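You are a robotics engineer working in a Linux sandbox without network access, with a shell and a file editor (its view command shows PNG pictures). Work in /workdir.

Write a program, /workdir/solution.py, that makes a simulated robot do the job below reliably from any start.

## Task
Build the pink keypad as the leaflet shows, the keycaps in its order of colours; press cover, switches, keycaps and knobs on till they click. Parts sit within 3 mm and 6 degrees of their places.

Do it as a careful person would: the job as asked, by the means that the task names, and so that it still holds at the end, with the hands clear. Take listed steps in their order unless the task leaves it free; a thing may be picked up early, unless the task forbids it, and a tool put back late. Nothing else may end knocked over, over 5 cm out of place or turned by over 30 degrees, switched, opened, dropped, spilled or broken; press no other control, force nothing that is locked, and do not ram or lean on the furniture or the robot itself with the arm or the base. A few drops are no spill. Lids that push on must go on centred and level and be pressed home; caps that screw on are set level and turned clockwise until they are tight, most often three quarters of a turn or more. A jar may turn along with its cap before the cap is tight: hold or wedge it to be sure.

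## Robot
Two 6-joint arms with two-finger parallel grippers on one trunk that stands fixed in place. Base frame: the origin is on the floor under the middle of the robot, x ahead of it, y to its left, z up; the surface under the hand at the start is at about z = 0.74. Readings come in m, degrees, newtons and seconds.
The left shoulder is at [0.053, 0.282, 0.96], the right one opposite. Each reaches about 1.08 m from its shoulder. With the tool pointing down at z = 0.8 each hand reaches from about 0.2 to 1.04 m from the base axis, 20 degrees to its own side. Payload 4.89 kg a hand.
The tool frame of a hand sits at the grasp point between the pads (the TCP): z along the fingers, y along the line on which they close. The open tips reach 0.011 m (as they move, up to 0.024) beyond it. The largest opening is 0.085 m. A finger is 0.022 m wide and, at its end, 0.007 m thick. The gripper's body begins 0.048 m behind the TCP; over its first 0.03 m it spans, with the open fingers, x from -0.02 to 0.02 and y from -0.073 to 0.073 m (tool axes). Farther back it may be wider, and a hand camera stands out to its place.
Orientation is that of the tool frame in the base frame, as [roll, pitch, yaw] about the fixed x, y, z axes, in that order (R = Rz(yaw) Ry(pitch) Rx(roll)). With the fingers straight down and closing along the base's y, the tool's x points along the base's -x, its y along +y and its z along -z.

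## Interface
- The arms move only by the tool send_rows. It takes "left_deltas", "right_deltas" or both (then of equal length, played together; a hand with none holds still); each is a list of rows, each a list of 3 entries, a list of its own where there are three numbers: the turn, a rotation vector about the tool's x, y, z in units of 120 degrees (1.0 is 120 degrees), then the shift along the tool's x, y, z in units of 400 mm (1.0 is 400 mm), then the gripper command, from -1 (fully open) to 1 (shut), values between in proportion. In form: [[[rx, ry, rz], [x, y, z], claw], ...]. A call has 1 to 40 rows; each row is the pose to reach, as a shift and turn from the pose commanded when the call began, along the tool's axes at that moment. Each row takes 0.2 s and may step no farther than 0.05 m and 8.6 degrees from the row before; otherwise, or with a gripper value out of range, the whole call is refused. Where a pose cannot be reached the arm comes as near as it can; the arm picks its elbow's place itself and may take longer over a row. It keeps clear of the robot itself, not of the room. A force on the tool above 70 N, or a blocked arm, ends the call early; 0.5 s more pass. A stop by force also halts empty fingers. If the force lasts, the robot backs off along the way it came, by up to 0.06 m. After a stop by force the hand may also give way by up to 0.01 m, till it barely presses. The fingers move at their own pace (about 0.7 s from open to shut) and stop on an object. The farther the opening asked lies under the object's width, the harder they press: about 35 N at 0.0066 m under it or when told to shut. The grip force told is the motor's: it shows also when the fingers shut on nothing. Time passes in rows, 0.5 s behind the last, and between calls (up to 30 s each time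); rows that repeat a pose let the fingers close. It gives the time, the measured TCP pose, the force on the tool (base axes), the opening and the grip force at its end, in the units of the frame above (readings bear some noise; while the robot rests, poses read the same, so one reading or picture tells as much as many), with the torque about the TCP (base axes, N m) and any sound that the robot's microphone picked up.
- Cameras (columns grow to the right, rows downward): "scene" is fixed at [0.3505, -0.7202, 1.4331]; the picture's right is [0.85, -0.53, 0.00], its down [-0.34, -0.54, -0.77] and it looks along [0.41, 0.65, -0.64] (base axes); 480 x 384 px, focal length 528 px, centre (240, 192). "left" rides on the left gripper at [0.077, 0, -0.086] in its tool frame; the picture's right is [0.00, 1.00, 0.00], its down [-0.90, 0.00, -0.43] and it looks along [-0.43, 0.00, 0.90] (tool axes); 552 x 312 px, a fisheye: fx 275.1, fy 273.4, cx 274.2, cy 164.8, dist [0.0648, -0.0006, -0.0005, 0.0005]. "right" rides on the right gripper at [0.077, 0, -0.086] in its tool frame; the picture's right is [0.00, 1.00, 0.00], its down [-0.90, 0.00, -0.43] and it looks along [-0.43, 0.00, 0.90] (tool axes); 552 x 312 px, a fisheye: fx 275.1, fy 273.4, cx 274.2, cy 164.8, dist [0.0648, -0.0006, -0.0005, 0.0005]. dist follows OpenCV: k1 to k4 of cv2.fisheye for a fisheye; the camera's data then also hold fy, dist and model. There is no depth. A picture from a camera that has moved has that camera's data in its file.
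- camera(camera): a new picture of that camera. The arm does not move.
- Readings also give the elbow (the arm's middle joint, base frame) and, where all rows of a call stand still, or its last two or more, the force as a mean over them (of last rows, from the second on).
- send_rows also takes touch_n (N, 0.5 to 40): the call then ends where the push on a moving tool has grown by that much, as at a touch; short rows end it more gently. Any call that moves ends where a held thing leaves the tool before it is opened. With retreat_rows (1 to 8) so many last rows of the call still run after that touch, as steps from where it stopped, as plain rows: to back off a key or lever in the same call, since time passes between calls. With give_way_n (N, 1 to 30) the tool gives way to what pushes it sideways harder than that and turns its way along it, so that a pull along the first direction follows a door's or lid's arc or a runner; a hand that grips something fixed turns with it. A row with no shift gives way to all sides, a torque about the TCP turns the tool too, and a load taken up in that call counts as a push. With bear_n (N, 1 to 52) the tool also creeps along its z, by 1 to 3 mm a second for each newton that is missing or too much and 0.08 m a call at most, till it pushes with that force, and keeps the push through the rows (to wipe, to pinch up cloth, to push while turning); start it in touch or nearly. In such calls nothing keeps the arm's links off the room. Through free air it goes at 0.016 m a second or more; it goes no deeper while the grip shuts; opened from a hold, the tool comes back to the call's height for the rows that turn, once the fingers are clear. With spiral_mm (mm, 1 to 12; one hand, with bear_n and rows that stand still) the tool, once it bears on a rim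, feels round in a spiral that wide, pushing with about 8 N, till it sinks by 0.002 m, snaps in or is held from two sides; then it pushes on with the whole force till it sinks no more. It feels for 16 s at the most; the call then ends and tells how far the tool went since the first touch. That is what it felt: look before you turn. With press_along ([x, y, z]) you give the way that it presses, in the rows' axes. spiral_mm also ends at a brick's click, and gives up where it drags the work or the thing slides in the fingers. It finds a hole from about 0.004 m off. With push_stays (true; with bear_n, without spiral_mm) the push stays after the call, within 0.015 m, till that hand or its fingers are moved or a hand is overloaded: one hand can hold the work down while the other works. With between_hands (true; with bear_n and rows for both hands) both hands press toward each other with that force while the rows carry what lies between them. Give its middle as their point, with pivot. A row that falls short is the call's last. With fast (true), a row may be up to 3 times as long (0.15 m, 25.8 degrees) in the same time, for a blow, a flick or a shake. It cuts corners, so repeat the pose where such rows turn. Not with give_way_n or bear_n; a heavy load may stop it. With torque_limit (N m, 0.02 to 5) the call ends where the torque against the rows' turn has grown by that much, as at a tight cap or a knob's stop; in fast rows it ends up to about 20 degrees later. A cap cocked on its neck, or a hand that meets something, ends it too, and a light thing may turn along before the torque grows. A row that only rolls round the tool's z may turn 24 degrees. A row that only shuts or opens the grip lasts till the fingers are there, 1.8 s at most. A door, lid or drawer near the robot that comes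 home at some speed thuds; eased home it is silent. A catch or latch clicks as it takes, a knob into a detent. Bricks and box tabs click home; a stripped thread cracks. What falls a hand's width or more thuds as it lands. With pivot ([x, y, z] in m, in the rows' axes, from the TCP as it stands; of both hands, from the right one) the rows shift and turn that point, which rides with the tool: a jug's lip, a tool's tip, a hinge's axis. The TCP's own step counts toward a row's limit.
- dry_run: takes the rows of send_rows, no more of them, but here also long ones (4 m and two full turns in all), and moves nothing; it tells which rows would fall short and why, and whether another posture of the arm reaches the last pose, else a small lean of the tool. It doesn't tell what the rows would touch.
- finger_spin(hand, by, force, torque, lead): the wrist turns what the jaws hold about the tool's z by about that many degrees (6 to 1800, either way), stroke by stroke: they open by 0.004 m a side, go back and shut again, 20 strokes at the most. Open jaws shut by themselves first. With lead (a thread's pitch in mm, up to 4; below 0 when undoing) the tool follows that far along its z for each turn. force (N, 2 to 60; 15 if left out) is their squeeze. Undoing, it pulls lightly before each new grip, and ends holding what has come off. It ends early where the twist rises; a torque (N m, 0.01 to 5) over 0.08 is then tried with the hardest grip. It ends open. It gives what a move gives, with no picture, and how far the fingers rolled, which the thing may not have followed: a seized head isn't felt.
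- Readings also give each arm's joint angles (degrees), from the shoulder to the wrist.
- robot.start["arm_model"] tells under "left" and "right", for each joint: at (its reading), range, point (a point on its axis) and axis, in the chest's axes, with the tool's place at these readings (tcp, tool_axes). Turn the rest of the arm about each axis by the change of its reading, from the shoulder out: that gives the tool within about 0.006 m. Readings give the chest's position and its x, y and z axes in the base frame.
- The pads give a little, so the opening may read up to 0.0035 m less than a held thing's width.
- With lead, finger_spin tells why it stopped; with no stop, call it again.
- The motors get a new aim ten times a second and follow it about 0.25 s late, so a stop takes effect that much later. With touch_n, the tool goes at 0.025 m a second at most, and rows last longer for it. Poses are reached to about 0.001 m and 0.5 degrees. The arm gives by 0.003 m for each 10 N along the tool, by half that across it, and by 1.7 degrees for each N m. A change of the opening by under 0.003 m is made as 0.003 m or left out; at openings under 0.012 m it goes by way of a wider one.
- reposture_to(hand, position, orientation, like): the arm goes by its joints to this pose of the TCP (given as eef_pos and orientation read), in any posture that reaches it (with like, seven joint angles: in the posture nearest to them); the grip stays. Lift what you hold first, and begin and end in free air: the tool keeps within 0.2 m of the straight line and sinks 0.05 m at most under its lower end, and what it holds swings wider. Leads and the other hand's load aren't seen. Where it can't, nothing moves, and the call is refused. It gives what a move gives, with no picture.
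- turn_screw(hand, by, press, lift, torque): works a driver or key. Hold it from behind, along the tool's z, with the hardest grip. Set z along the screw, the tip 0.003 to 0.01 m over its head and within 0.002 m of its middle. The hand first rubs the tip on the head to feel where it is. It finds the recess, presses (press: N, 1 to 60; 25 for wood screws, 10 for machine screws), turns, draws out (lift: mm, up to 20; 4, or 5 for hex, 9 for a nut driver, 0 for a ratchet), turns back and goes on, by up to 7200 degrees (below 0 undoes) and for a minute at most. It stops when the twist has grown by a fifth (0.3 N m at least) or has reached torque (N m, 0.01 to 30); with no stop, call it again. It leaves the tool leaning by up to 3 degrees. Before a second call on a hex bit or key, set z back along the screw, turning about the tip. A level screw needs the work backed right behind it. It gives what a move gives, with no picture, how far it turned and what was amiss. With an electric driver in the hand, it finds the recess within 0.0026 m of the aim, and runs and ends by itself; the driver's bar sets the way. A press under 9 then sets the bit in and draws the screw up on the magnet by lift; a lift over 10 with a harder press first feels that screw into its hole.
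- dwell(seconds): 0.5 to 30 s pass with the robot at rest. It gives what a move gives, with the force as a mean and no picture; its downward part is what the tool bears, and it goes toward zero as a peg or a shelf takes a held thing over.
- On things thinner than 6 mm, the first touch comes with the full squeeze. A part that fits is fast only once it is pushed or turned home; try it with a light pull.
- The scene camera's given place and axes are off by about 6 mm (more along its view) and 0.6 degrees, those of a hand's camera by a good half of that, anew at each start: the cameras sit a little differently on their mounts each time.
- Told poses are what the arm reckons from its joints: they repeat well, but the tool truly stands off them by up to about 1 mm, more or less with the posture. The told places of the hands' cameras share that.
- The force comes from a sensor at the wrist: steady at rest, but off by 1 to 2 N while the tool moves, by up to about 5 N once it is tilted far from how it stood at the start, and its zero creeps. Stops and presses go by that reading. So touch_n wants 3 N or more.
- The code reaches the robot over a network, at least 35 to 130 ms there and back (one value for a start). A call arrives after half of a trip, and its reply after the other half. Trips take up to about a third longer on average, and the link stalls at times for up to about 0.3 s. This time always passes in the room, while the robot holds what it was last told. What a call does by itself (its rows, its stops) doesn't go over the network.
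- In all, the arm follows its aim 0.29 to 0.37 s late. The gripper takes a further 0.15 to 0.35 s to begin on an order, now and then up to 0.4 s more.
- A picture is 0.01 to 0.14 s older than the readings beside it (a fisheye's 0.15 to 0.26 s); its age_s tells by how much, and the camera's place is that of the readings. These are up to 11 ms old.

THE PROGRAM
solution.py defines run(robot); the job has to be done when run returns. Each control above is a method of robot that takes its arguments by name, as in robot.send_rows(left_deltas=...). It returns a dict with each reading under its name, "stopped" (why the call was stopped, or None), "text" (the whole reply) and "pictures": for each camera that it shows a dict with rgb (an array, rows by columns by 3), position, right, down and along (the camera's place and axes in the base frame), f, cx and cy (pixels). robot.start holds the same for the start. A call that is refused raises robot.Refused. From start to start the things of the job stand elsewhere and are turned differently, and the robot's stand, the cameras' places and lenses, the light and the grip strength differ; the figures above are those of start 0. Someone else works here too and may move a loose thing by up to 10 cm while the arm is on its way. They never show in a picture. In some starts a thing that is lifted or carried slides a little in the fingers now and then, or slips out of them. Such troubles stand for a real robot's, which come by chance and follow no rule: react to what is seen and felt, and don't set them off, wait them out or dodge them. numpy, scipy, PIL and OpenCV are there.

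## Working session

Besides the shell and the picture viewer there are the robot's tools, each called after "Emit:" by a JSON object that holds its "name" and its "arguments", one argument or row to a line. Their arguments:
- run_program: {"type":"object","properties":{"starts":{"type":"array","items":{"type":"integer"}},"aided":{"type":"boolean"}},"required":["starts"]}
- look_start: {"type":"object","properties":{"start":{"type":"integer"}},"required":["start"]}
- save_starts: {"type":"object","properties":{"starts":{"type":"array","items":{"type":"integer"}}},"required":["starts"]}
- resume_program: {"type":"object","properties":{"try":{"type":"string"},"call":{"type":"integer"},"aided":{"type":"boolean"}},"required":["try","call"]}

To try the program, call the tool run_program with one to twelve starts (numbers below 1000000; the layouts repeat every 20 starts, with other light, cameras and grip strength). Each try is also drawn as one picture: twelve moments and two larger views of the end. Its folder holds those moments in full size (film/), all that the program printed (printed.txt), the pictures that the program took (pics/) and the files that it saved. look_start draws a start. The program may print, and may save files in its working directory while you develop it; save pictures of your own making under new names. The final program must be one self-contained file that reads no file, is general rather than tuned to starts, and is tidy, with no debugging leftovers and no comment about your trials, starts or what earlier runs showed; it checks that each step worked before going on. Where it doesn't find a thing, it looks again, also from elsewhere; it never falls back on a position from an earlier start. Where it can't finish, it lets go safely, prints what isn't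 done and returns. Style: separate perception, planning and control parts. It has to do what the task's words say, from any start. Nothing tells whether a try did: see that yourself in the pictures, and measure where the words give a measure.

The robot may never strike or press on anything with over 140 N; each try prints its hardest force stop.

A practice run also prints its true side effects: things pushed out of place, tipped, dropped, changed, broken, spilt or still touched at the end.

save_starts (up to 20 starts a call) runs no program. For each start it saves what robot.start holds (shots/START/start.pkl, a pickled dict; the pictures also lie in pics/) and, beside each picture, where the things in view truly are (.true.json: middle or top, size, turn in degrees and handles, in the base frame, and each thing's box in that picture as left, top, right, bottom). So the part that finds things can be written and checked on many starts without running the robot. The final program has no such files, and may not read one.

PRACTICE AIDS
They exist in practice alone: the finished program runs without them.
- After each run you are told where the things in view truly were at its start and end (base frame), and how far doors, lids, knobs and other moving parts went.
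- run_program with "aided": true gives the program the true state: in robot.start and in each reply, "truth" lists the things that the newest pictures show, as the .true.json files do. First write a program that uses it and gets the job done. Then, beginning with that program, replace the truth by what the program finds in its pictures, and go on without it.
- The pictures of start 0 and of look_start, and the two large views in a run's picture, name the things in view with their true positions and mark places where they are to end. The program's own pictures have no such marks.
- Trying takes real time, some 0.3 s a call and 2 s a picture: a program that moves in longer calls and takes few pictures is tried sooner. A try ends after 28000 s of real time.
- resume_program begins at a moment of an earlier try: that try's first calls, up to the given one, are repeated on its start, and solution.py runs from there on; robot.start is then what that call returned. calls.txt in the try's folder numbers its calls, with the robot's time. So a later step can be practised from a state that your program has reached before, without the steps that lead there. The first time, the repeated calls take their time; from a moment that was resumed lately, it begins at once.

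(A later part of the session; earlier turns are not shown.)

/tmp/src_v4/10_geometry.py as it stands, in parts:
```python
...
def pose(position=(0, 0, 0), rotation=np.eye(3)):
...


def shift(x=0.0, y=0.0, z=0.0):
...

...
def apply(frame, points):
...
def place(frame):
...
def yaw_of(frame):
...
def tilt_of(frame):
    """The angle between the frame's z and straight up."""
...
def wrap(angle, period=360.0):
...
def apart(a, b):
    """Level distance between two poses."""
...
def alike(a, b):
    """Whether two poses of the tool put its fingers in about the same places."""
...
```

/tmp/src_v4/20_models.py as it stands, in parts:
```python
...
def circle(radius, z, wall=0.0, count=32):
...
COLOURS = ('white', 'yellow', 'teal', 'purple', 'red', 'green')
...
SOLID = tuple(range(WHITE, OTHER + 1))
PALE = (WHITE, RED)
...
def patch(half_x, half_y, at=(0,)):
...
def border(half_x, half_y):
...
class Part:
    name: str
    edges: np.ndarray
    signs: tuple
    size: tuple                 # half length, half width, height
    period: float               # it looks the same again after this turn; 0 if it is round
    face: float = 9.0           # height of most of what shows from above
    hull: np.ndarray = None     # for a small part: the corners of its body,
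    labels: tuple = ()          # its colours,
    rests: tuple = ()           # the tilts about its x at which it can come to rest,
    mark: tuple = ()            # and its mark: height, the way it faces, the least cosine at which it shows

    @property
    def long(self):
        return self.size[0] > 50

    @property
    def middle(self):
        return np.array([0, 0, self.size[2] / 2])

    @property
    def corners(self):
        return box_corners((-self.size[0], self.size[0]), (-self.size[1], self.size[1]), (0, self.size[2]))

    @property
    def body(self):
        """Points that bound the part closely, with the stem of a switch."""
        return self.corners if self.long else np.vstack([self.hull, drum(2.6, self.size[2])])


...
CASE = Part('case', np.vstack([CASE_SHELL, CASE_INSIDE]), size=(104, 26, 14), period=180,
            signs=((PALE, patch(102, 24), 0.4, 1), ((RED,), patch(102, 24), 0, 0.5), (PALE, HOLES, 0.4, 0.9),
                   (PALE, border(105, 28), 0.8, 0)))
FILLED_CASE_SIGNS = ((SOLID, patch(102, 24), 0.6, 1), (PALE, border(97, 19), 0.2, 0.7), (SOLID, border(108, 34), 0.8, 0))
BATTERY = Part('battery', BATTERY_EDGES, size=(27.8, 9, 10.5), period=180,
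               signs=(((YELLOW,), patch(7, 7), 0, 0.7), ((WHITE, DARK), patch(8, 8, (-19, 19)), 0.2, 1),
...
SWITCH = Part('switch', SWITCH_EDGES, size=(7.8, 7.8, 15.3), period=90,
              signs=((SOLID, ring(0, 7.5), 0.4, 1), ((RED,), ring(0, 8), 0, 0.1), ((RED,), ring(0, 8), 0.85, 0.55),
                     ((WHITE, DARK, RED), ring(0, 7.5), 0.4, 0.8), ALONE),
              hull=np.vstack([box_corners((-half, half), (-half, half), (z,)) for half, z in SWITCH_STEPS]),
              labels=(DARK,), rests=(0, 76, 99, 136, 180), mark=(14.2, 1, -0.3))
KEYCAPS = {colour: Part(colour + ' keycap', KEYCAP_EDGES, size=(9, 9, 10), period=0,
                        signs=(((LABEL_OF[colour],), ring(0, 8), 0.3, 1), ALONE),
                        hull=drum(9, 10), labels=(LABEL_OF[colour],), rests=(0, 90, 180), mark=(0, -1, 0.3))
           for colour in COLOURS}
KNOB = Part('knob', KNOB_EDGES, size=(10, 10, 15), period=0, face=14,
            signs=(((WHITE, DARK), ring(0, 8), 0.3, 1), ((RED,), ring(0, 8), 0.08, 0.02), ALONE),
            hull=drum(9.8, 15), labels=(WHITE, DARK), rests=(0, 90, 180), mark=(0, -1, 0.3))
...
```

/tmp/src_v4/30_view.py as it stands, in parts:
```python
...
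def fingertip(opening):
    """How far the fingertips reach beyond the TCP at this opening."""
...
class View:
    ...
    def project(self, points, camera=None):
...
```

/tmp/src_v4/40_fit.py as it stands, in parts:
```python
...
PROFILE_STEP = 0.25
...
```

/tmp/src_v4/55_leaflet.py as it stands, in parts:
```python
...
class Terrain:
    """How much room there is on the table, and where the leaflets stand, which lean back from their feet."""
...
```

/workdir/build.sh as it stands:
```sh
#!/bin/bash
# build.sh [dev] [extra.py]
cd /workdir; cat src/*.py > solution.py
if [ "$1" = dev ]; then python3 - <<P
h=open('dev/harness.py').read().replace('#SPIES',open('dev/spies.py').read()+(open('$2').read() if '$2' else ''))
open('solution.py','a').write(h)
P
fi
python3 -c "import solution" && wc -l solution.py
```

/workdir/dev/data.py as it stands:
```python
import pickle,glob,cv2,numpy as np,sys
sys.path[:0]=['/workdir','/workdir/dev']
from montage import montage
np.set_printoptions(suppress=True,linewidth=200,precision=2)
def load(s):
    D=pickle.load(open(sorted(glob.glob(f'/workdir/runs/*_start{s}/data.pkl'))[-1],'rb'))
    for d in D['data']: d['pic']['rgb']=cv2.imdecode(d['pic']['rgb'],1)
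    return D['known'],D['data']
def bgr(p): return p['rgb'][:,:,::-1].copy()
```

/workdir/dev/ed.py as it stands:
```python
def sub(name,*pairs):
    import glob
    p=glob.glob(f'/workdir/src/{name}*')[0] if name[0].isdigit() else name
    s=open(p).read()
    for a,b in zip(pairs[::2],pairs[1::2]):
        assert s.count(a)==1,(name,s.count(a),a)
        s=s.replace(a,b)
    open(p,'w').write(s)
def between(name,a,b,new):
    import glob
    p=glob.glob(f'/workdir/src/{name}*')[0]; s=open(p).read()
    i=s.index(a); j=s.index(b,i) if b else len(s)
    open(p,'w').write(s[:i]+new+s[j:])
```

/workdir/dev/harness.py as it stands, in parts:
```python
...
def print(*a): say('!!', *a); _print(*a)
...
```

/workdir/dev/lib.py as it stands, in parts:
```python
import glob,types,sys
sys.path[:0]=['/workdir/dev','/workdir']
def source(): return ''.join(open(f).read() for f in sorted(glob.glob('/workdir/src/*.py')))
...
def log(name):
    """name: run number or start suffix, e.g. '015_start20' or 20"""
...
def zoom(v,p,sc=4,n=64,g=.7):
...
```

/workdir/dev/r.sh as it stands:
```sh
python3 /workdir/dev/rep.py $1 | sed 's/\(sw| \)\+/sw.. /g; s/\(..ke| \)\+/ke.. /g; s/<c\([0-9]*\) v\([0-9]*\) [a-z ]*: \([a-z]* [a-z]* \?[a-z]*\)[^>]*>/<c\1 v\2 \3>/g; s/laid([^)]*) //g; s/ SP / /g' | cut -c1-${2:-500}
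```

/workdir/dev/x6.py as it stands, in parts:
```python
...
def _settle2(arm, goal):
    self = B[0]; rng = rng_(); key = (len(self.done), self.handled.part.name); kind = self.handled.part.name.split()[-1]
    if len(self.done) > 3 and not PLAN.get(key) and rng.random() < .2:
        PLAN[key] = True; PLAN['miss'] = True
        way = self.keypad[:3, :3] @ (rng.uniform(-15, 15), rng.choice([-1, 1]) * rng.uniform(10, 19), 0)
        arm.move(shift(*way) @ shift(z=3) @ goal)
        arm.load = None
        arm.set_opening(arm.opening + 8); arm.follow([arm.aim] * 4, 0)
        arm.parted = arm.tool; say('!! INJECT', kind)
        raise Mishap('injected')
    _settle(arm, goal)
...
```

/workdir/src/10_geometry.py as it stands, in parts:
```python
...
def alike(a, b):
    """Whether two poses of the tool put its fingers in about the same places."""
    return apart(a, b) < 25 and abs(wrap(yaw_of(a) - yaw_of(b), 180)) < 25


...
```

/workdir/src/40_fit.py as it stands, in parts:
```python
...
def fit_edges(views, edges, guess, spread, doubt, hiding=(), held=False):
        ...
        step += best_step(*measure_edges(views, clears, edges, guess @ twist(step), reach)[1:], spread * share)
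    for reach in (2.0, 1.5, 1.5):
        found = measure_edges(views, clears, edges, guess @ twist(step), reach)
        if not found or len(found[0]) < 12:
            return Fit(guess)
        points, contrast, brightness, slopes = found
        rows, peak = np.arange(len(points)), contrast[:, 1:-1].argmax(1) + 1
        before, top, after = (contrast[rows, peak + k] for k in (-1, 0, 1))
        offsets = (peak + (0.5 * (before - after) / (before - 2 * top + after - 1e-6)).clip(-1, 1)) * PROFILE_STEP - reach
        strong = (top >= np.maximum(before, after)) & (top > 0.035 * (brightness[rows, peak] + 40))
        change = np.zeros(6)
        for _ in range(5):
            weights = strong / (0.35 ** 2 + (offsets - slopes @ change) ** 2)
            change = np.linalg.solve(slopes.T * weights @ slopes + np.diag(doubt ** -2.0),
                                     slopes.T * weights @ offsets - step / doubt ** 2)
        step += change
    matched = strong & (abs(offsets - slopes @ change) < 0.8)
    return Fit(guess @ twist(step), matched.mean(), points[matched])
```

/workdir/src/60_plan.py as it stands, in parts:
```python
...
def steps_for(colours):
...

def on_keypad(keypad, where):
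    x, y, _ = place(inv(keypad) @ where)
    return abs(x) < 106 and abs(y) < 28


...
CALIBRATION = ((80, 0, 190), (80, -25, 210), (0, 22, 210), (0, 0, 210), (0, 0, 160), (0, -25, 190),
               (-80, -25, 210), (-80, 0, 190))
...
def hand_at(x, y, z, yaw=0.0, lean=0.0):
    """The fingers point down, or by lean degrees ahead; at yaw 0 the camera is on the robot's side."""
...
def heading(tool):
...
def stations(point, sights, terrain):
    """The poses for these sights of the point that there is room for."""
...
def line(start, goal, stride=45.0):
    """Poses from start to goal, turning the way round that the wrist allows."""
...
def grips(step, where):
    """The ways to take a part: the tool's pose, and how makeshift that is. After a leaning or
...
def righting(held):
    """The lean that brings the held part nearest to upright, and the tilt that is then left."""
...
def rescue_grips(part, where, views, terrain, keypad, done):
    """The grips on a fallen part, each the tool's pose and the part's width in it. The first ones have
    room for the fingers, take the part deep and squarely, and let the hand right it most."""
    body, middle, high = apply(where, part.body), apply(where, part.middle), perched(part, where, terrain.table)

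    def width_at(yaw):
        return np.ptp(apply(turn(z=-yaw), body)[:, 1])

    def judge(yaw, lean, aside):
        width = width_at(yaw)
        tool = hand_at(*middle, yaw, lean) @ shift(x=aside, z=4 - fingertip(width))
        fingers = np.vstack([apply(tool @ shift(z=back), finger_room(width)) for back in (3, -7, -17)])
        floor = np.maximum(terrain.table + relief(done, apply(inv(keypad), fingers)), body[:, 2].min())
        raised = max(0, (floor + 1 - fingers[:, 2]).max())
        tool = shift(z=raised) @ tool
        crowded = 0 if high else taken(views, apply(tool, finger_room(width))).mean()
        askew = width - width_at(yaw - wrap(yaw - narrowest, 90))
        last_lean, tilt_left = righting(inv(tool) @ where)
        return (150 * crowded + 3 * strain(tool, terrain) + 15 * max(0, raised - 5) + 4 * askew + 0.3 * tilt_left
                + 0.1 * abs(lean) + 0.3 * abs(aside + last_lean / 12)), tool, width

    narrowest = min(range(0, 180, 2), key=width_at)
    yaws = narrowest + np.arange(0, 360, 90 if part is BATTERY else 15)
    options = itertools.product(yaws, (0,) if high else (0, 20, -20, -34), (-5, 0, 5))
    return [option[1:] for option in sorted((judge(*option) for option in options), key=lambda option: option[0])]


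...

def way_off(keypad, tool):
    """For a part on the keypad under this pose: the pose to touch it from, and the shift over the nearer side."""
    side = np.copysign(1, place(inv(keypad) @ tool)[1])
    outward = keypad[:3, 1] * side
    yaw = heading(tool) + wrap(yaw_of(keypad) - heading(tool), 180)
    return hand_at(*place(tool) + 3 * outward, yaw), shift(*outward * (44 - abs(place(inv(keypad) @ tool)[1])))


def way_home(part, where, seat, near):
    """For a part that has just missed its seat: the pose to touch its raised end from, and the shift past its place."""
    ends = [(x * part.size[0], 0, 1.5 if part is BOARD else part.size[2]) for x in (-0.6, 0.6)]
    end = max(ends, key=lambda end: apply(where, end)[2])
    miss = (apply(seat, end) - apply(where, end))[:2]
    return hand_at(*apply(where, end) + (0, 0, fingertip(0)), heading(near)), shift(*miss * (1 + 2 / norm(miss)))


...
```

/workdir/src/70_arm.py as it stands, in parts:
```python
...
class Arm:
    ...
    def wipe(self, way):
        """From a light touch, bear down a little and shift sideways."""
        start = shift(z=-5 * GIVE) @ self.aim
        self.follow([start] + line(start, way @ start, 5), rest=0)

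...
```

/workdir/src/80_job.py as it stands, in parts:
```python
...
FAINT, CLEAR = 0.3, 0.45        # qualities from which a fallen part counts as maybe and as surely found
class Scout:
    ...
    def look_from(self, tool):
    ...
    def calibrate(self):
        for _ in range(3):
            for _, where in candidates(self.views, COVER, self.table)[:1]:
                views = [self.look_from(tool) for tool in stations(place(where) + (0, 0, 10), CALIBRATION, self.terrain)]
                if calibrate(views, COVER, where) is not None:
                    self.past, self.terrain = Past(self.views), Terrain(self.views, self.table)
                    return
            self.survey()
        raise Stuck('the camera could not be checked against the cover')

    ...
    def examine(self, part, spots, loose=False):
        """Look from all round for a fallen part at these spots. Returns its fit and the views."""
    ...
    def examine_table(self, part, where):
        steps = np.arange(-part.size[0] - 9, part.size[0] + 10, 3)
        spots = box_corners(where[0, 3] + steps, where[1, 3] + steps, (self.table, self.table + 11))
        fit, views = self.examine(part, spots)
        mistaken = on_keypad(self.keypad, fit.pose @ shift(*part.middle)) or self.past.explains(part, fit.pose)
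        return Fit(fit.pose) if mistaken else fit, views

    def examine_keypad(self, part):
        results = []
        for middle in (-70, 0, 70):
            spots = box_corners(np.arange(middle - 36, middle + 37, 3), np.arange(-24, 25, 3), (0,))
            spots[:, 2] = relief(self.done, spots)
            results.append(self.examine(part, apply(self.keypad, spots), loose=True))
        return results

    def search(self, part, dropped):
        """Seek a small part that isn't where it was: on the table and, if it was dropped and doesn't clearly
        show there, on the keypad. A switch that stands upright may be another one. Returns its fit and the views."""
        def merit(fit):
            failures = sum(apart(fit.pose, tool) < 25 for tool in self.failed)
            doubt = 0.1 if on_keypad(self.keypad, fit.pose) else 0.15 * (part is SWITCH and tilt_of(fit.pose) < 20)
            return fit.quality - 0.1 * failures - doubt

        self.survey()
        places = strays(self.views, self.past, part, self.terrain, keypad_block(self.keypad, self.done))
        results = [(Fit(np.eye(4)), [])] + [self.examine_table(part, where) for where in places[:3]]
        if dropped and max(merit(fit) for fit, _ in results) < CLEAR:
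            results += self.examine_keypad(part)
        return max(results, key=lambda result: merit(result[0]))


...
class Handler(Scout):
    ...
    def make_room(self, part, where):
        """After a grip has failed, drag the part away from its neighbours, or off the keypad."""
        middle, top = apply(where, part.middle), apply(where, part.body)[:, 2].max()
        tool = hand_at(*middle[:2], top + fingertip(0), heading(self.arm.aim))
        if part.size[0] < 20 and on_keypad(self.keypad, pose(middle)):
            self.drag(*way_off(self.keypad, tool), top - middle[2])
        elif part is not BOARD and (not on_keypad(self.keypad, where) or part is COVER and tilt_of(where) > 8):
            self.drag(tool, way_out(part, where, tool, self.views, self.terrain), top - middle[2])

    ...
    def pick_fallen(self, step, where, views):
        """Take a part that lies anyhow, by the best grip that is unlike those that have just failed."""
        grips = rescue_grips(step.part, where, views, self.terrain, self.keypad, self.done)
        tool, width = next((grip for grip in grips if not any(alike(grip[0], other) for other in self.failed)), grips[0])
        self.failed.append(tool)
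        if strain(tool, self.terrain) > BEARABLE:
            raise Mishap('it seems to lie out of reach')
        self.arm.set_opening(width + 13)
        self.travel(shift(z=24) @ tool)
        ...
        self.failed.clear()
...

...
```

View /workdir/viz/a.png

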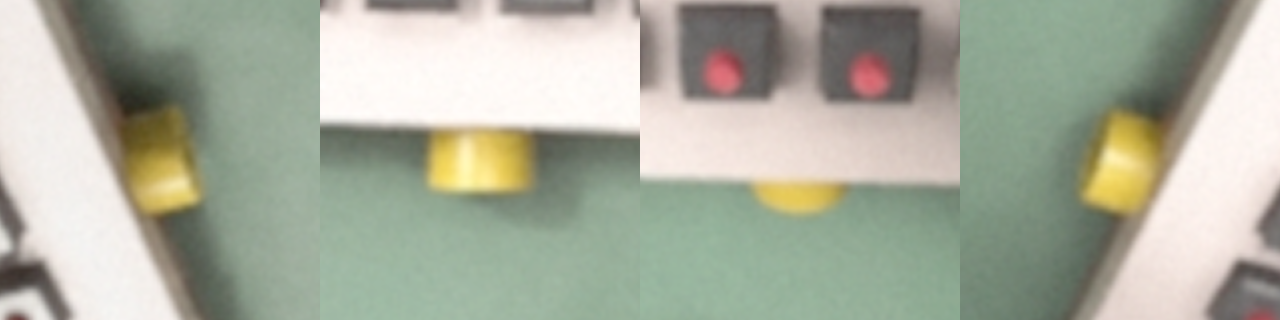

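```bash
cd /workdir && cat > /tmp/e.py <<'E'
import sys; sys.path.insert(0,'/workdir/dev')
from ed import *
between('60','def way_off','def way_home','''def way_off(keypad, tool):
    """For a part on or beside the keypad, under this pose: the pose to touch it from, and the shift well away."""
    local = place(inv(keypad) @ tool)[:2]
    beyond = abs(local) - CASE.size[:2]
    axis, gap = beyond.argmax(), beyond.max()
    outward = keypad[:3, axis] * np.copysign(1, local[axis])
    yaw = heading(tool) + wrap(yaw_of(keypad) + 90 * (axis == 0) - heading(tool), 180)
    return hand_at(*place(tool) + max(3, (10 - gap) * (gap > 0)) * outward, yaw), shift(*(35 - gap) * outward)


''')
sub('60','''def on_keypad(keypad, where):
    x, y, _ = place(inv(keypad) @ where)
    return abs(x) < 106 and abs(y) < 28''','''def on_keypad(keypad, where, margin=2):
    return (abs(place(inv(keypad) @ where)[:2]) < np.add(CASE.size[:2], margin)).all()''')
sub('70','line(start, way @ start, 5)','line(start, way @ start, min(4, norm(place(way)) / 12))')
sub('80','''        if part.size[0] < 20 and on_keypad(self.keypad, pose(middle)):''','''        if part.size[0] < 20 and on_keypad(self.keypad, tool, margin=14):''',
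'''            results.append(self.examine(part, apply(self.keypad, spots), loose=True))
''','''            fit, views = self.examine(part, apply(self.keypad, spots), loose=True)
            beside = fit.quality > FAINT and not on_keypad(self.keypad, part.centred(fit.pose))
            results.append(self.examine_table(part, fit.pose) if beside else (fit, views))
''',
'''on_keypad(self.keypad, fit.pose @ shift(*part.middle)) or''','''on_keypad(self.keypad, part.centred(fit.pose)) or''',
'''            failures = sum(apart(fit.pose, tool) < 25 for tool in self.failed)
            doubt = 0.1 if on_keypad(self.keypad, fit.pose) else 0.15 * (part is SWITCH and tilt_of(fit.pose) < 20)
            return fit.quality - 0.1 * failures - doubt
''','''            where = part.centred(fit.pose)
            doubt = 0.1 if on_keypad(self.keypad, where) else 0.15 * (part is SWITCH and tilt_of(where) < 20)
            return fit.quality - doubt - 0.1 * len(self.failed_at(where))
''',
'''    def search(self, part, dropped):''','''    def failed_at(self, where):
        return [tool for middle, tool in self.failed if apart(middle, where) < 10]

    def search(self, part, dropped):''',
'''        tool, width = next((grip for grip in grips if not any(alike(grip[0], other) for other in self.failed)), grips[0])
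        self.failed.append(tool)
''','''        failed = self.failed_at(step.part.centred(where))
        tool, width = next((grip for grip in grips if not any(alike(grip[0], other) for other in failed)), grips[0])
        self.failed.append((step.part.centred(where), tool))
''',
'''                views = [self.look_from(tool) for tool in stations(place(where) + (0, 0, 10), CALIBRATION, self.terrain)]
''','''                poses = stations(place(where) + (0, 0, 10), CALIBRATION, self.terrain)
                views = [self.look_from(tool) for tool in poses]
''')
sub('10','''    """Whether two poses of the tool put its fingers in about the same places."""
    return apart(a, b) < 25 and abs''','''    """Whether two poses of the tool close its fingers along about the same line."""
    return abs''')
sub('20','''    @property
    def corners(self):''','''    def centred(self, where):
        """The frame in the middle of the part, if it has this pose."""
        return where @ shift(*self.middle)

    @property
    def corners(self):''',
'''FILLED_CASE_SIGNS = ((SOLID, patch(102, 24), 0.6, 1), (PALE, border(97, 19), 0.2, 0.7), (SOLID, border(108, 34), 0.8, 0))''',
'''FILLED_CASE_SIGNS = ((SOLID, patch(102, 24), 0.6, 1), (PALE, border(97, 19), 0.2, 0.7),
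                     (SOLID, border(108, 34), 0.8, 0))''')
sub('40','''        offsets = (peak + (0.5 * (before - after) / (before - 2 * top + after - 1e-6)).clip(-1, 1)) * PROFILE_STEP - reach
''','''        between = (0.5 * (before - after) / (before - 2 * top + after - 1e-6)).clip(-1, 1)
        offsets = (peak + between) * PROFILE_STEP - reach
''')
E
python3 /tmp/e.py; grep -n "def centred" -B6 -A8 src/20_models.py; awk 'length>120{print FILENAME": "FNR": "length}' src/*.py
cat > dev/t1.py <<'E'
from lib import *
L,V=log('036_start85'); F=[f for f in L['fallen'] if f['last']==178][0]
K=L['views'][177]['keypad']; part=KEYCAPS['yellow']; T=Terrain(V[165:174],L['table']); done=steps_for(COLOURS)[:10]
for tool,w in rescue_grips(part,F['pose'],V[174:178],T,K,done)[:6]:
    print(round(w,1),round(heading(tool)-yaw_of(K)),round(180-tilt_of(tool)),apply(inv(tool)@F['pose'],part.middle).round(1),righting(inv(tool)@F['pose']))
print(fingertip(18))
E
cd dev && python3 t1.py
```

```text
103-        return self.size[0] > 50
104-
105-    @property
106-    def middle(self):
107-        return np.array([0, 0, self.size[2] / 2])
108-
109:    def centred(self, where):
110-        """The frame in the middle of the part, if it has this pose."""
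111-        return where @ shift(*self.middle)
112-
113-    @property
114-    def corners(self):
115-        return box_corners((-self.size[0], self.size[0]), (-self.size[1], self.size[1]), (0, self.size[2]))
116-
117-    @property
18.1 272 34 [-12.7   0.   31.5] (34, np.float64(22.008447314282183))
18.1 92 34 [-3.9 -0.  33.3] (-58, np.float64(66.00151980550231))
18.1 92 34 [-9.2 -0.  33.7] (-58, np.float64(66.00151980550231))
18.1 92 20 [-0.9 -0.  36.3] (-58, np.float64(52.00266691624949))
18.1 272 20 [ 0.9  0.  36.3] (34, np.float64(76.00085109432284))
18.1 92 0 [ 5.  -0.  38.9] (-58, np.float64(32.0054624199645))
24.12099788303083
```

```bash
cd /workdir && python3 - <<'E'
import sys; sys.path.insert(0,'/workdir/dev')
from ed import *
sub('60','(0, 20, -20, -34), (-5, 0, 5))','(0, 20, -20, -34), (-9, -5, 0, 5, 9))')
E
cd dev && python3 t1.py; cd ..; sed -i 's/+ 3)$/+ 4)/; s/rng.random() < .2:/rng.random() < .25:/' dev/x6.py; ./build.sh dev dev/x6.py
```

```text
18.1 92 0 [ 9.  -0.  20.1] (-58, np.float64(32.0054624199645))
18.1 272 0 [-9.   0.  20.1] (34, np.float64(56.00230244355217))
18.1 92 20 [12.5 -0.  29.7] (-58, np.float64(12.016048958956562))
18.1 272 20 [-12.5  -0.   29.7] (34, np.float64(36.004698096065425))
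18.1 272 34 [-15.4   0.   29.7] (34, np.float64(22.008447314282183))
18.1 272 34 [-12.7   0.   31.5] (34, np.float64(22.008447314282183))
24.12099788303083
2033 solution.py
```

Emit:
{"name": "run_program", "arguments": {
  "starts": [85,86,87,88,89,90],
  "aided": true
}}

```text
start 85: the program ran to its end; ended at 2485 s after 1305 calls; force stops 0; side effects: none; picture: runs/037_start85/film.png
truly, at the start (base frame, m): keypad case middle [0.593, -0.134, 0.75], turned -92.0 degrees; keypad battery middle [0.675, -0.344, 0.745], turned 27.0 degrees; keypad board middle [0.446, 0.09, 0.75], turned 179.0 degrees; keypad cover middle [0.409, -0.153, 0.746], turned -105.0 degrees; key switch middle [0.57, 0.066, 0.748], turned 165.0 degrees; white keycap middle [0.615, -0.289, 0.745], turned 140.0 degrees; key switch middle [0.663, 0.116, 0.748], turned 145.0 degrees; yellow keycap middle [0.546, -0.382, 0.745], turned 75.0 degrees; key switch middle [0.523, -0.041, 0.748], turned 165.0 degrees; teal keycap middle [0.662, -0.026, 0.745], turned 153.0 degrees; key switch middle [0.632, 0.157, 0.748], turned 90.0 degrees; purple keycap middle [0.667, -0.452, 0.745], turned -121.0 degrees; key switch middle [0.71, 0.112, 0.748], turned 148.0 degrees; red keycap middle [0.691, -0.134, 0.745], turned -123.0 degrees; key switch middle [0.582, 0.002, 0.748], turned -137.0 degrees; green keycap middle [0.483, -0.382, 0.745], turned 126.0 degrees
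truly, at the end (base frame, m): keypad case middle [0.595, -0.133, 0.75], turned -93.0 degrees; keypad battery middle [0.597, -0.134, 0.75], turned 88.0 degrees; keypad board middle [0.597, -0.133, 0.766], turned -93.0 degrees; keypad cover middle [0.597, -0.133, 0.758], turned -93.0 degrees; key switch middle [0.595, -0.166, 0.766], turned 177.0 degrees; white keycap middle [0.6, -0.079, 0.775], turned -62.0 degrees; key switch middle [0.597, -0.144, 0.766], turned -3.0 degrees; yellow keycap middle [0.599, -0.101, 0.775], turned 58.0 degrees; key switch middle [0.598, -0.122, 0.766], turned 177.0 degrees; teal keycap middle [0.598, -0.122, 0.775], turned -134.0 degrees; key switch middle [0.594, -0.188, 0.766], turned -3.0 degrees; purple keycap middle [0.597, -0.144, 0.775], turned 56.0 degrees; key switch middle [0.599, -0.101, 0.766], turned 177.0 degrees; red keycap middle [0.595, -0.166, 0.775], turned -126.0 degrees; key switch middle [0.6, -0.079, 0.766], turned -92.0 degrees; green keycap middle [0.594, -0.188, 0.775], turned 123.0 degrees
cover: it did not click
white keycap: injected
teal keycap: injected
knob: injected
knob: it seems to lie out of reach
knob: the fingers did not close on it
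knob: the fingers did not close on it
knob: it seems to lie out of reach
knob: the fingers did not close on it
knob: the fingers did not close on it
knob: the fingers did not close on it
knob: the fingers did not close on it
knob: the arm fell short
Stopped because the knob would not go in. Not done: knob, knob.
END done 15 real 1220

start 86: the program ran to its end; ended at 1701 s after 1008 calls; force stops 0; side effects: none; picture: runs/037_start86/film.png
truly, at the start (base frame, m): keypad case middle [0.685, -0.092, 0.75], turned 91.0 degrees; keypad battery middle [0.785, -0.263, 0.745], turned -14.0 degrees; keypad board middle [0.751, 0.131, 0.754], turned -58.0 degrees; keypad cover middle [0.493, 0.172, 0.746], turned 123.0 degrees; key switch middle [0.491, -0.041, 0.748], turned 70.0 degrees; white keycap middle [0.452, -0.307, 0.745], turned 102.0 degrees; key switch middle [0.652, 0.224, 0.748], turned 65.0 degrees; yellow keycap middle [0.602, 0.013, 0.745], turned -175.0 degrees; key switch middle [0.456, -0.037, 0.748], turned 156.0 degrees; teal keycap middle [0.574, -0.313, 0.745], turned 8.0 degrees; key switch middle [0.555, 0.041, 0.748], turned -144.0 degrees; purple keycap middle [0.46, -0.133, 0.745], turned -155.0 degrees; key switch middle [0.531, -0.009, 0.748], turned 170.0 degrees; red keycap middle [0.79, -0.038, 0.745], turned 171.0 degrees; key switch middle [0.575, -0.087, 0.748], turned -21.0 degrees; green keycap middle [0.657, -0.353, 0.745], turned 73.0 degrees
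truly, at the end (base frame, m): keypad case middle [0.686, -0.091, 0.75], turned 91.0 degrees; keypad battery middle [0.683, -0.091, 0.75], turned 91.0 degrees; keypad board middle [0.683, -0.092, 0.766], turned 90.0 degrees; keypad cover middle [0.683, -0.091, 0.758], turned 91.0 degrees; key switch middle [0.683, -0.058, 0.766], turned 91.0 degrees; white keycap middle [0.684, -0.146, 0.775], turned -78.0 degrees; key switch middle [0.683, -0.124, 0.766], turned 91.0 degrees; yellow keycap middle [0.683, -0.124, 0.775], turned 40.0 degrees; key switch middle [0.683, -0.102, 0.766], turned 1.0 degrees; teal keycap middle [0.683, -0.102, 0.775], turned 9.0 degrees; key switch middle [0.684, -0.146, 0.766], turned -179.0 degrees; purple keycap middle [0.683, -0.08, 0.775], turned 27.0 degrees; key switch middle [0.683, -0.08, 0.766], turned 1.0 degrees; red keycap middle [0.683, -0.058, 0.775], turned 171.0 degrees; key switch middle [0.682, -0.036, 0.766], turned 1.0 degrees; green keycap middle [0.682, -0.036, 0.775], turned -102.0 degrees
cover: the arm was stopped: stopped in row 2 (right hand): the held thing left the tool; the commanded pose is now the measured one
cover: it slipped out of the fingers
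switch: it slipped out of the fingers
switch: injected
switch: the fingers did not close on it
switch: injected
switch: the fingers did not close on it
switch: it slipped out of the fingers
green keycap: injected
knob: it slipped out of the fingers
END done 17 real 900

start 87: the program ran to its end; ended at 3741 s after 2058 calls; force stops 0; side effects: none; picture: runs/037_start87/film.png
truly, at the start (base frame, m): keypad case middle [0.609, -0.129, 0.75], turned -86.0 degrees; keypad battery middle [0.716, -0.167, 0.745], turned 40.0 degrees; keypad board middle [0.455, 0.017, 0.75], turned 18.0 degrees; keypad cover middle [0.526, -0.171, 0.746], turned -89.0 degrees; key switch middle [0.505, 0.177, 0.748], turned 152.0 degrees; white keycap middle [0.758, -0.274, 0.745], turned 38.0 degrees; key switch middle [0.389, -0.158, 0.748], turned 164.0 degrees; yellow keycap middle [0.625, -0.353, 0.745], turned -71.0 degrees; key switch middle [0.73, -0.118, 0.748], turned 175.0 degrees; teal keycap middle [0.42, -0.279, 0.745], turned -123.0 degrees; key switch middle [0.391, -0.195, 0.748], turned 154.0 degrees; purple keycap middle [0.878, -0.41, 0.745], turned 18.0 degrees; key switch middle [0.405, -0.112, 0.748], turned -40.0 degrees; red keycap middle [0.725, -0.442, 0.745], turned -128.0 degrees; key switch middle [0.564, 0.108, 0.748], turned 55.0 degrees; green keycap middle [0.449, -0.158, 0.745], turned -157.0 degrees
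truly, at the end (base frame, m): keypad case middle [0.611, -0.129, 0.75], turned -86.0 degrees; keypad battery middle [0.613, -0.128, 0.75], turned 94.0 degrees; keypad board middle [0.613, -0.128, 0.766], turned -86.0 degrees; keypad cover middle [0.613, -0.128, 0.758], turned -86.0 degrees; key switch middle [0.614, -0.139, 0.766], turned 4.0 degrees; white keycap middle [0.609, -0.073, 0.775], turned 171.0 degrees; key switch middle [0.617, -0.183, 0.766], turned -86.0 degrees; yellow keycap middle [0.611, -0.095, 0.775], turned 94.0 degrees; key switch middle [0.616, -0.161, 0.766], turned -176.0 degrees; teal keycap middle [0.612, -0.117, 0.775], turned -119.0 degrees; key switch middle [0.609, -0.073, 0.766], turned 4.0 degrees; purple keycap middle [0.614, -0.139, 0.775], turned -76.0 degrees; key switch middle [0.612, -0.117, 0.766], turned 94.0 degrees; red keycap middle [0.616, -0.161, 0.775], turned -124.0 degrees; key switch middle [0.611, -0.095, 0.766], turned 94.0 degrees; green keycap middle [0.617, -0.183, 0.775], turned -154.0 degrees
cover: it did not click
switch: it slipped out of the fingers
switch: injected
switch: the fingers did not close on it
switch: injected
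switch: the fingers did not close on it
switch: injected
switch: the fingers did not close on it
white keycap: injected
yellow keycap: injected
purple keycap: injected
knob: injected
knob: it seems to lie out of reach
knob: the fingers did not close on it
knob: it seems to lie out of reach
knob: it seems to lie out of reach
knob: the fingers did not close on it
knob: the fingers did not close on it
knob: it seems to lie out of reach
knob: the fingers did not close on it
knob: it slipped out of the fingers
END done 17 real 1874

start 88: the program ran to its end; ended at 1274 s after 726 calls; force stops 0; side effects: none; picture: runs/037_start88/film.png
truly, at the start (base frame, m): keypad case middle [0.647, -0.01, 0.75], turned 88.0 degrees; keypad battery middle [0.694, -0.161, 0.745], turned -8.0 degrees; keypad board middle [0.672, 0.18, 0.75], turned -170.0 degrees; keypad cover middle [0.491, -0.165, 0.746], turned 59.0 degrees; key switch middle [0.493, 0.056, 0.748], turned 123.0 degrees; white keycap middle [0.678, -0.232, 0.745], turned -11.0 degrees; key switch middle [0.564, 0.08, 0.748], turned 50.0 degrees; yellow keycap middle [0.64, -0.352, 0.745], turned 162.0 degrees; key switch middle [0.446, -0.025, 0.748], turned 119.0 degrees; teal keycap middle [0.612, -0.217, 0.745], turned -54.0 degrees; key switch middle [0.664, 0.226, 0.748], turned -92.0 degrees; purple keycap middle [0.745, -0.073, 0.745], turned 163.0 degrees; key switch middle [0.697, 0.224, 0.748], turned -13.0 degrees; red keycap middle [0.483, -0.299, 0.745], turned -132.0 degrees; key switch middle [0.451, 0.173, 0.748], turned 130.0 degrees; green keycap middle [0.777, -0.237, 0.745], turned 153.0 degrees
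truly, at the end (base frame, m): keypad case middle [0.647, -0.01, 0.75], turned 88.0 degrees; keypad battery middle [0.645, -0.01, 0.75], turned 89.0 degrees; keypad board middle [0.644, -0.01, 0.766], turned 88.0 degrees; keypad cover middle [0.644, -0.01, 0.758], turned 88.0 degrees; key switch middle [0.645, 0.001, 0.766], turned -92.0 degrees; white keycap middle [0.643, -0.065, 0.775], turned 167.0 degrees; key switch middle [0.644, -0.021, 0.766], turned 89.0 degrees; yellow keycap middle [0.643, -0.043, 0.775], turned -34.0 degrees; key switch middle [0.643, -0.043, 0.766], turned 179.0 degrees; teal keycap middle [0.644, -0.021, 0.775], turned 61.0 degrees; key switch middle [0.646, 0.045, 0.766], turned 179.0 degrees; purple keycap middle [0.645, 0.001, 0.775], turned -18.0 degrees; key switch middle [0.645, 0.023, 0.766], turned -92.0 degrees; red keycap middle [0.645, 0.023, 0.775], turned -134.0 degrees; key switch middle [0.643, -0.065, 0.766], turned 89.0 degrees; green keycap middle [0.646, 0.045, 0.775], turned 152.0 degrees
switch: injected
switch: the fingers did not close on it
teal keycap: injected
END done 17 real 716

start 89: the program ran to its end; ended at 1354 s after 807 calls; force stops 0; side effects: none; picture: runs/037_start89/film.png
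truly, at the start (base frame, m): keypad case middle [0.784, -0.144, 0.75], turned -88.0 degrees; keypad battery middle [0.854, -0.396, 0.745], turned -144.0 degrees; keypad board middle [0.558, 0.001, 0.75], turned -88.0 degrees; keypad cover middle [0.67, -0.149, 0.746], turned -88.0 degrees; key switch middle [0.614, 0.021, 0.748], turned 44.0 degrees; white keycap middle [0.866, -0.128, 0.745], turned -171.0 degrees; key switch middle [0.675, -0.001, 0.748], turned 147.0 degrees; yellow keycap middle [0.583, -0.335, 0.745], turned 79.0 degrees; key switch middle [0.623, 0.098, 0.748], turned 64.0 degrees; teal keycap middle [0.84, -0.305, 0.745], turned 99.0 degrees; key switch middle [0.789, 0.053, 0.748], turned -19.0 degrees; purple keycap middle [0.693, -0.303, 0.745], turned -151.0 degrees; key switch middle [0.807, 0.137, 0.748], turned -104.0 degrees; red keycap middle [0.734, 0.026, 0.745], turned -170.0 degrees; key switch middle [0.595, -0.038, 0.748], turned 169.0 degrees; green keycap middle [0.648, -0.299, 0.745], turned 90.0 degrees
truly, at the end (base frame, m): keypad case middle [0.784, -0.143, 0.75], turned -88.0 degrees; keypad battery middle [0.786, -0.143, 0.75], turned 92.0 degrees; keypad board middle [0.786, -0.143, 0.766], turned -88.0 degrees; keypad cover middle [0.787, -0.143, 0.758], turned -88.0 degrees; key switch middle [0.785, -0.11, 0.766], turned 2.0 degrees; white keycap middle [0.785, -0.088, 0.775], turned 145.0 degrees; key switch middle [0.786, -0.132, 0.766], turned -178.0 degrees; yellow keycap middle [0.785, -0.11, 0.775], turned 85.0 degrees; key switch middle [0.785, -0.088, 0.766], turned 92.0 degrees; teal keycap middle [0.786, -0.132, 0.775], turned 103.0 degrees; key switch middle [0.787, -0.154, 0.766], turned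 2.0 degrees; purple keycap middle [0.787, -0.154, 0.775], turned 30.0 degrees; key switch middle [0.788, -0.198, 0.766], turned -88.0 degrees; red keycap middle [0.788, -0.176, 0.775], turned -168.0 degrees; key switch middle [0.788, -0.176, 0.766], turned -178.0 degrees; green keycap middle [0.788, -0.198, 0.775], turned 92.0 degrees
switch: injected
switch: the fingers did not close on it
white keycap: injected
knob: injected
knob: the fingers did not close on it
knob: the arm fell short
END done 17 real 745

start 90: the program ran to its end; ended at 1078 s after 665 calls; force stops 0; side effects: none; picture: runs/037_start90/film.png
truly, at the start (base frame, m): keypad case middle [0.661, -0.001, 0.75], turned -96.0 degrees; keypad battery middle [0.686, -0.29, 0.745], turned -32.0 degrees; keypad board middle [0.475, 0.144, 0.759], turned -175.0 degrees; keypad cover middle [0.569, -0.06, 0.746], turned -96.0 degrees; key switch middle [0.645, 0.2, 0.748], turned -97.0 degrees; white keycap middle [0.459, -0.311, 0.745], turned -142.0 degrees; key switch middle [0.624, 0.137, 0.748], turned -141.0 degrees; yellow keycap middle [0.539, -0.198, 0.745], turned -163.0 degrees; key switch middle [0.406, 0.147, 0.748], turned 111.0 degrees; teal keycap middle [0.765, -0.261, 0.745], turned 11.0 degrees; key switch middle [0.784, -0.012, 0.748], turned -91.0 degrees; purple keycap middle [0.63, -0.27, 0.745], turned 30.0 degrees; key switch middle [0.698, 0.141, 0.748], turned -51.0 degrees; red keycap middle [0.48, -0.165, 0.745], turned 129.0 degrees; key switch middle [0.702, 0.206, 0.748], turned -140.0 degrees; green keycap middle [0.735, -0.083, 0.745], turned 160.0 degrees
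truly, at the end (base frame, m): keypad case middle [0.662, -0.001, 0.75], turned -96.0 degrees; keypad battery middle [0.665, -0.001, 0.75], turned -96.0 degrees; keypad board middle [0.665, -0.001, 0.766], turned -96.0 degrees; keypad cover middle [0.664, -0.001, 0.758], turned -96.0 degrees; key switch middle [0.67, 0.054, 0.766], turned -96.0 degrees; white keycap middle [0.67, 0.054, 0.775], turned 32.0 degrees; key switch middle [0.668, 0.032, 0.766], turned -96.0 degrees; yellow keycap middle [0.668, 0.032, 0.775], turned -175.0 degrees; key switch middle [0.658, -0.056, 0.766], turned -7.0 degrees; teal keycap middle [0.666, 0.01, 0.775], turned 5.0 degrees; key switch middle [0.663, -0.012, 0.766], turned 84.0 degrees; purple keycap middle [0.663, -0.012, 0.775], turned -157.0 degrees; key switch middle [0.661, -0.034, 0.766], turned -96.0 degrees; red keycap middle [0.661, -0.034, 0.775], turned 122.0 degrees; key switch middle [0.666, 0.01, 0.766], turned 174.0 degrees; green keycap middle [0.658, -0.056, 0.775], turned 154.0 degrees
knob: injected
knob: the fingers did not close on it
END done 17 real 621
```

```bash
cd /workdir; dev/r.sh 037 1500 | grep -E "start|knob|cover|did not cl[i]" | cut -c1-1300; for s in 85 87; do grep -E -B14 "did not click" runs/037_start$s/trace.txt | cut -c1-190; done
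```

```text
037_start85 ba| 
  INJ(yaw c84) NUDGE bo| rest(cover 0.78 740 3) F T PRESSF <c184 v52 it did not> S co| none(v73) sw.. sw.. sw.. S sw.. none(v107) 
  INJ(knob c668) S n10 [T.35 t90 true? v195] [T.36 t90 true? v199] [K.44 t110 true? v203] [K.35 t76 true? v207] [K.34 t115 true? v211] <c732 v211 it seems to> S n4 [T.34 t90 true? v224] [T.38 t90 true? v228] [T.37 t90 true? v232] [K.44 t114 true? v236] [K.36 t125 true? v240] [K.34 t84 true? v244] 
  INJ(miss c807) OFF <c815 v244 did not close> S n6 [T.34 t90 true? v257] [K.45 t110 true? v265] [K.37 t120 true? v269] [K.34 t87 true? v273] OFF <c886 v273 did not close> S n9 [T.35 t90 true? v286] [K.43 t9 true? v290] [K.34 t95 true? v294] [K.33 t81 true? v298] <c940 v298 it seems to> S n5 [T.33 t90 true? v311] [T.37 t90 true? v315] [T.38 t90 true? v319] [K.44 t13 true? v323] [K.35 t100 true? v327] [K.34 t81 true? v331] OFF <c1020 v331 did not close> S n6 [T.34 t90 true? v344] [K.44 t112 true? v352] [K.35 t124 true? v356] [K.34 t81 true? v360] OFF <c1093 v360 did not close> S n8 [T.35 t90 true? v373] [K.44 t104 true? v377] [K.35 t79 true? v381] [K.36 t64 true? v385] OFF <c1155 v385 did not close> S n5 [T.33 t90 true? v398] [T.38 t90 true? v402] [T.36 t90 true? v406] [K.43 t95 true? v410] [K.34 t77 true? v414] [K.34 t91 true? v418] OFF <c1235 v418 did not close> S n13 [T.43 t90 true? v429] [T.34 t90 true? v433] [K.45 t102 true? v437] [K.34 t80 true? v441] [K.34 t84 true? v445] DRAG <c1302 v445 the arm fell> <c1302 v445 Stopped because the knob would not go in. Not done: knob, knob.> <c1305 v445 END done 15 real 1220>
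037_start86 ba| rest(board 0.80 744 5) 
037_start87 ba| 
  INJ(knob c1258) S n5 [T.36 t90 true? v414] [T.32 t90 true? v418] [K.44 t10 true? v422] [K.36 t74 true? v426] [K.34 t95 true? v430] <c1331 v430 it seems to> S n10 [T.37 t90 true? v443] [T.32 t90 true? v451] [K.45 t10 true? v455] [K.34 t115 true? v459] [K.34 t85 true? v463] 
037_start88 ba| rest(board 0.64 735 2) rest(board 0.65 740 0) 
  INJ(yaw c99) bo| rest(cover 0.62 740 3) rest(cover 0.66 740 1) T F rest(cover 0.62 740 3) rest(cover 0.71 741 0) co| sw.. 
037_start89 ba| 
  INJ(knob c670) S n3 [K.36 t98 true? v196] [K.35 t78 true? v200] [K.59 t3 true? v204] 
037_start90 ba| rest(board 0.85 749 6) rest(board 0.77 749 6) 
  INJ(knob c514) S n3 [K.33 t88 true? v140] [K.55 t1 true? v144] 
[296 c164 v51]    send {'touch_n': 6} z 785.3 err [-0.19 -0.38 -0.12] F [-0.1, -0.7, 0.0] w 52.0 
[296 c164 v51] touch foot 10.12 over seat
[297 c166 v52] fit_held q 1.00 n 176 d [-0.06 -0.03  0.05 -0.22 -0.04  0.  ]
[297 c166 v52] measure_keypad True [-0.33  0.   -0.    0.01] last view q 0.00 n 0 [0. 0. 0.]
[305 c170 v52] settle [ 0.08 -0.14 -0.17  0.23 -0.21  0.17]
[307 c171 v52]    send {'touch_n': 4.0} z 777.1 err [ 0.08 -0.46 -5.97] F [-0.1, -0.5, 1.3] w 52.0 stop
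[307 c171 v52] touch foot 1.97 over seat
[310 c172 v52]    send {'touch_n': 26} z 777.0 err [ -0.25  -0.61 -16.89] F [-0.3, -1.2, 2.5] w 52.0 stop
[310 c172 v52] touch foot 1.87 over seat
[321 c178 v52]    send {'touch_n': 4.0} z 788.6 err [-0.27  0.36 -4.85] F [0.6, -0.9, 1.7] w 0.0 stop
[325 c179 v52]    send {'touch_n': 39.0} z 788.5 err [ -0.28   0.16 -23.4 ] F [-0.7, -0.5, 4.3] w 0.0 stop
[326 c180 v52] press False
[330 c182 v52]    send {'touch_n': 5} z 776.2 err [0.  0.3 0.9] F [0.2, -0.8, 0.3] w 59.2 
[332 c183 v52] in_fingers [ 0.08 -0.32 22.66] w 52.0
[333 c184 v52] !! cover: it did not click
[261 c157 v49]    send {'touch_n': 6} z 784.7 err [0.07 0.02 0.17] F [-0.6, 0.3, -0.3] w 51.9 
[261 c157 v49] touch foot 9.83 over seat
[262 c159 v50] fit_held q 1.00 n 176 d [-0.23  0.12 -0.14  0.49  0.13  0.01]
[262 c159 v50] measure_keypad True [-0.01 -0.01 -0.02  0.01] last view q 0.00 n 0 [-0.  0. -0.]
[264 c160 v50] settle [ 0.    0.2  -0.11  0.24 -0.02 -0.07]
[266 c161 v50]    send {'touch_n': 4.0} z 777.3 err [ 0.04 -0.23 -6.31] F [-0.1, 0.0, 0.5] w 51.9 stop
[266 c161 v50] touch foot 2.31 over seat
[269 c162 v50]    send {'touch_n': 26} z 776.5 err [ -0.12  -0.66 -16.2 ] F [-0.2, -0.6, 2.4] w 51.9 stop
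[269 c162 v50] touch foot 1.51 over seat
[279 c168 v50]    send {'touch_n': 4.0} z 788.5 err [-0.26 -0.38 -4.63] F [-0.2, -0.3, 0.9] w 0.0 stop
[282 c169 v50]    send {'touch_n': 39.0} z 788.3 err [ -0.24  -0.68 -23.3 ] F [-0.9, -0.6, 5.2] w 0.0 stop
[283 c170 v50] press False
[287 c172 v50]    send {'touch_n': 5} z 777.7 err [-0.27 -0.42 -0.4 ] F [0.2, -0.1, -0.3] w 58.8 
[290 c173 v50] in_fingers [ 0.07  0.29 23.79] w 51.9
[290 c174 v50] !! cover: it did not click
```

```bash
cd /workdir && cat > dev/t1.py <<'E'
from lib import *
rows=[]
for run,last in (('037_start85',204),('037_start85',291),('037_start87',423)):
    L,V=log(run); F=[f for f in L['fallen'] if f['last']==last][0]
    K=L['views'][last-1]['keypad']; p=apply(F['pose'],KNOB.middle); print(apply(inv(K),p).round(1),tilt_of(F['pose']),F['q'])
    ims=[]
    for v in V[last-4:last]:
        im=zoom(v,p,3,120,1); c=v.project(p)
        for u in v.project(apply(F['pose'],KNOB.hull)): cv2.circle(im,tuple(((u-c)*3+180).astype(int)),1,(0,0,255),-1)
        ims.append(im)
    rows.append(np.hstack(ims))
cv2.imwrite('/workdir/viz/a.png',np.vstack(rows))
E
rm -f viz/a.png; cd dev && python3 t1.py; cd ..; for d in runs/0{29,31,33,35,36,37}*; do awk '/=== board/{f=1} /=== cover/{if(f)exit} f&&/touch foot|send .*(26|39|spiral)|press /' $d/trace.txt | tail -n +1 | grep -A6 "foot \(9\|10\)\." | grep -v "foot \(9\|10\)\.\|^--" | sed -E "s/.*touch foot ([-0-9.]+).*/\1/; s/.*send.*touch_n': ([0-9.]+).*(snap).*/P\1!/; s/.*send.*touch_n': ([0-9.]+).*/P\1/; s/.*spiral.*/SP/; s/.*press /press/" | tr '\n' ' '; echo ${d:5:3}_${d:14}; done | column -c 200
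```

```text
[-70.8   7.4  38.1] 110.27809039482294 0.4395397104812818
[-72.    9.9  32.6] 8.768018091894485 0.43454632328535014
[-79.6 -13.8  32.4] 10.226828992700163 0.44424564339562417bash: column: command not found
```

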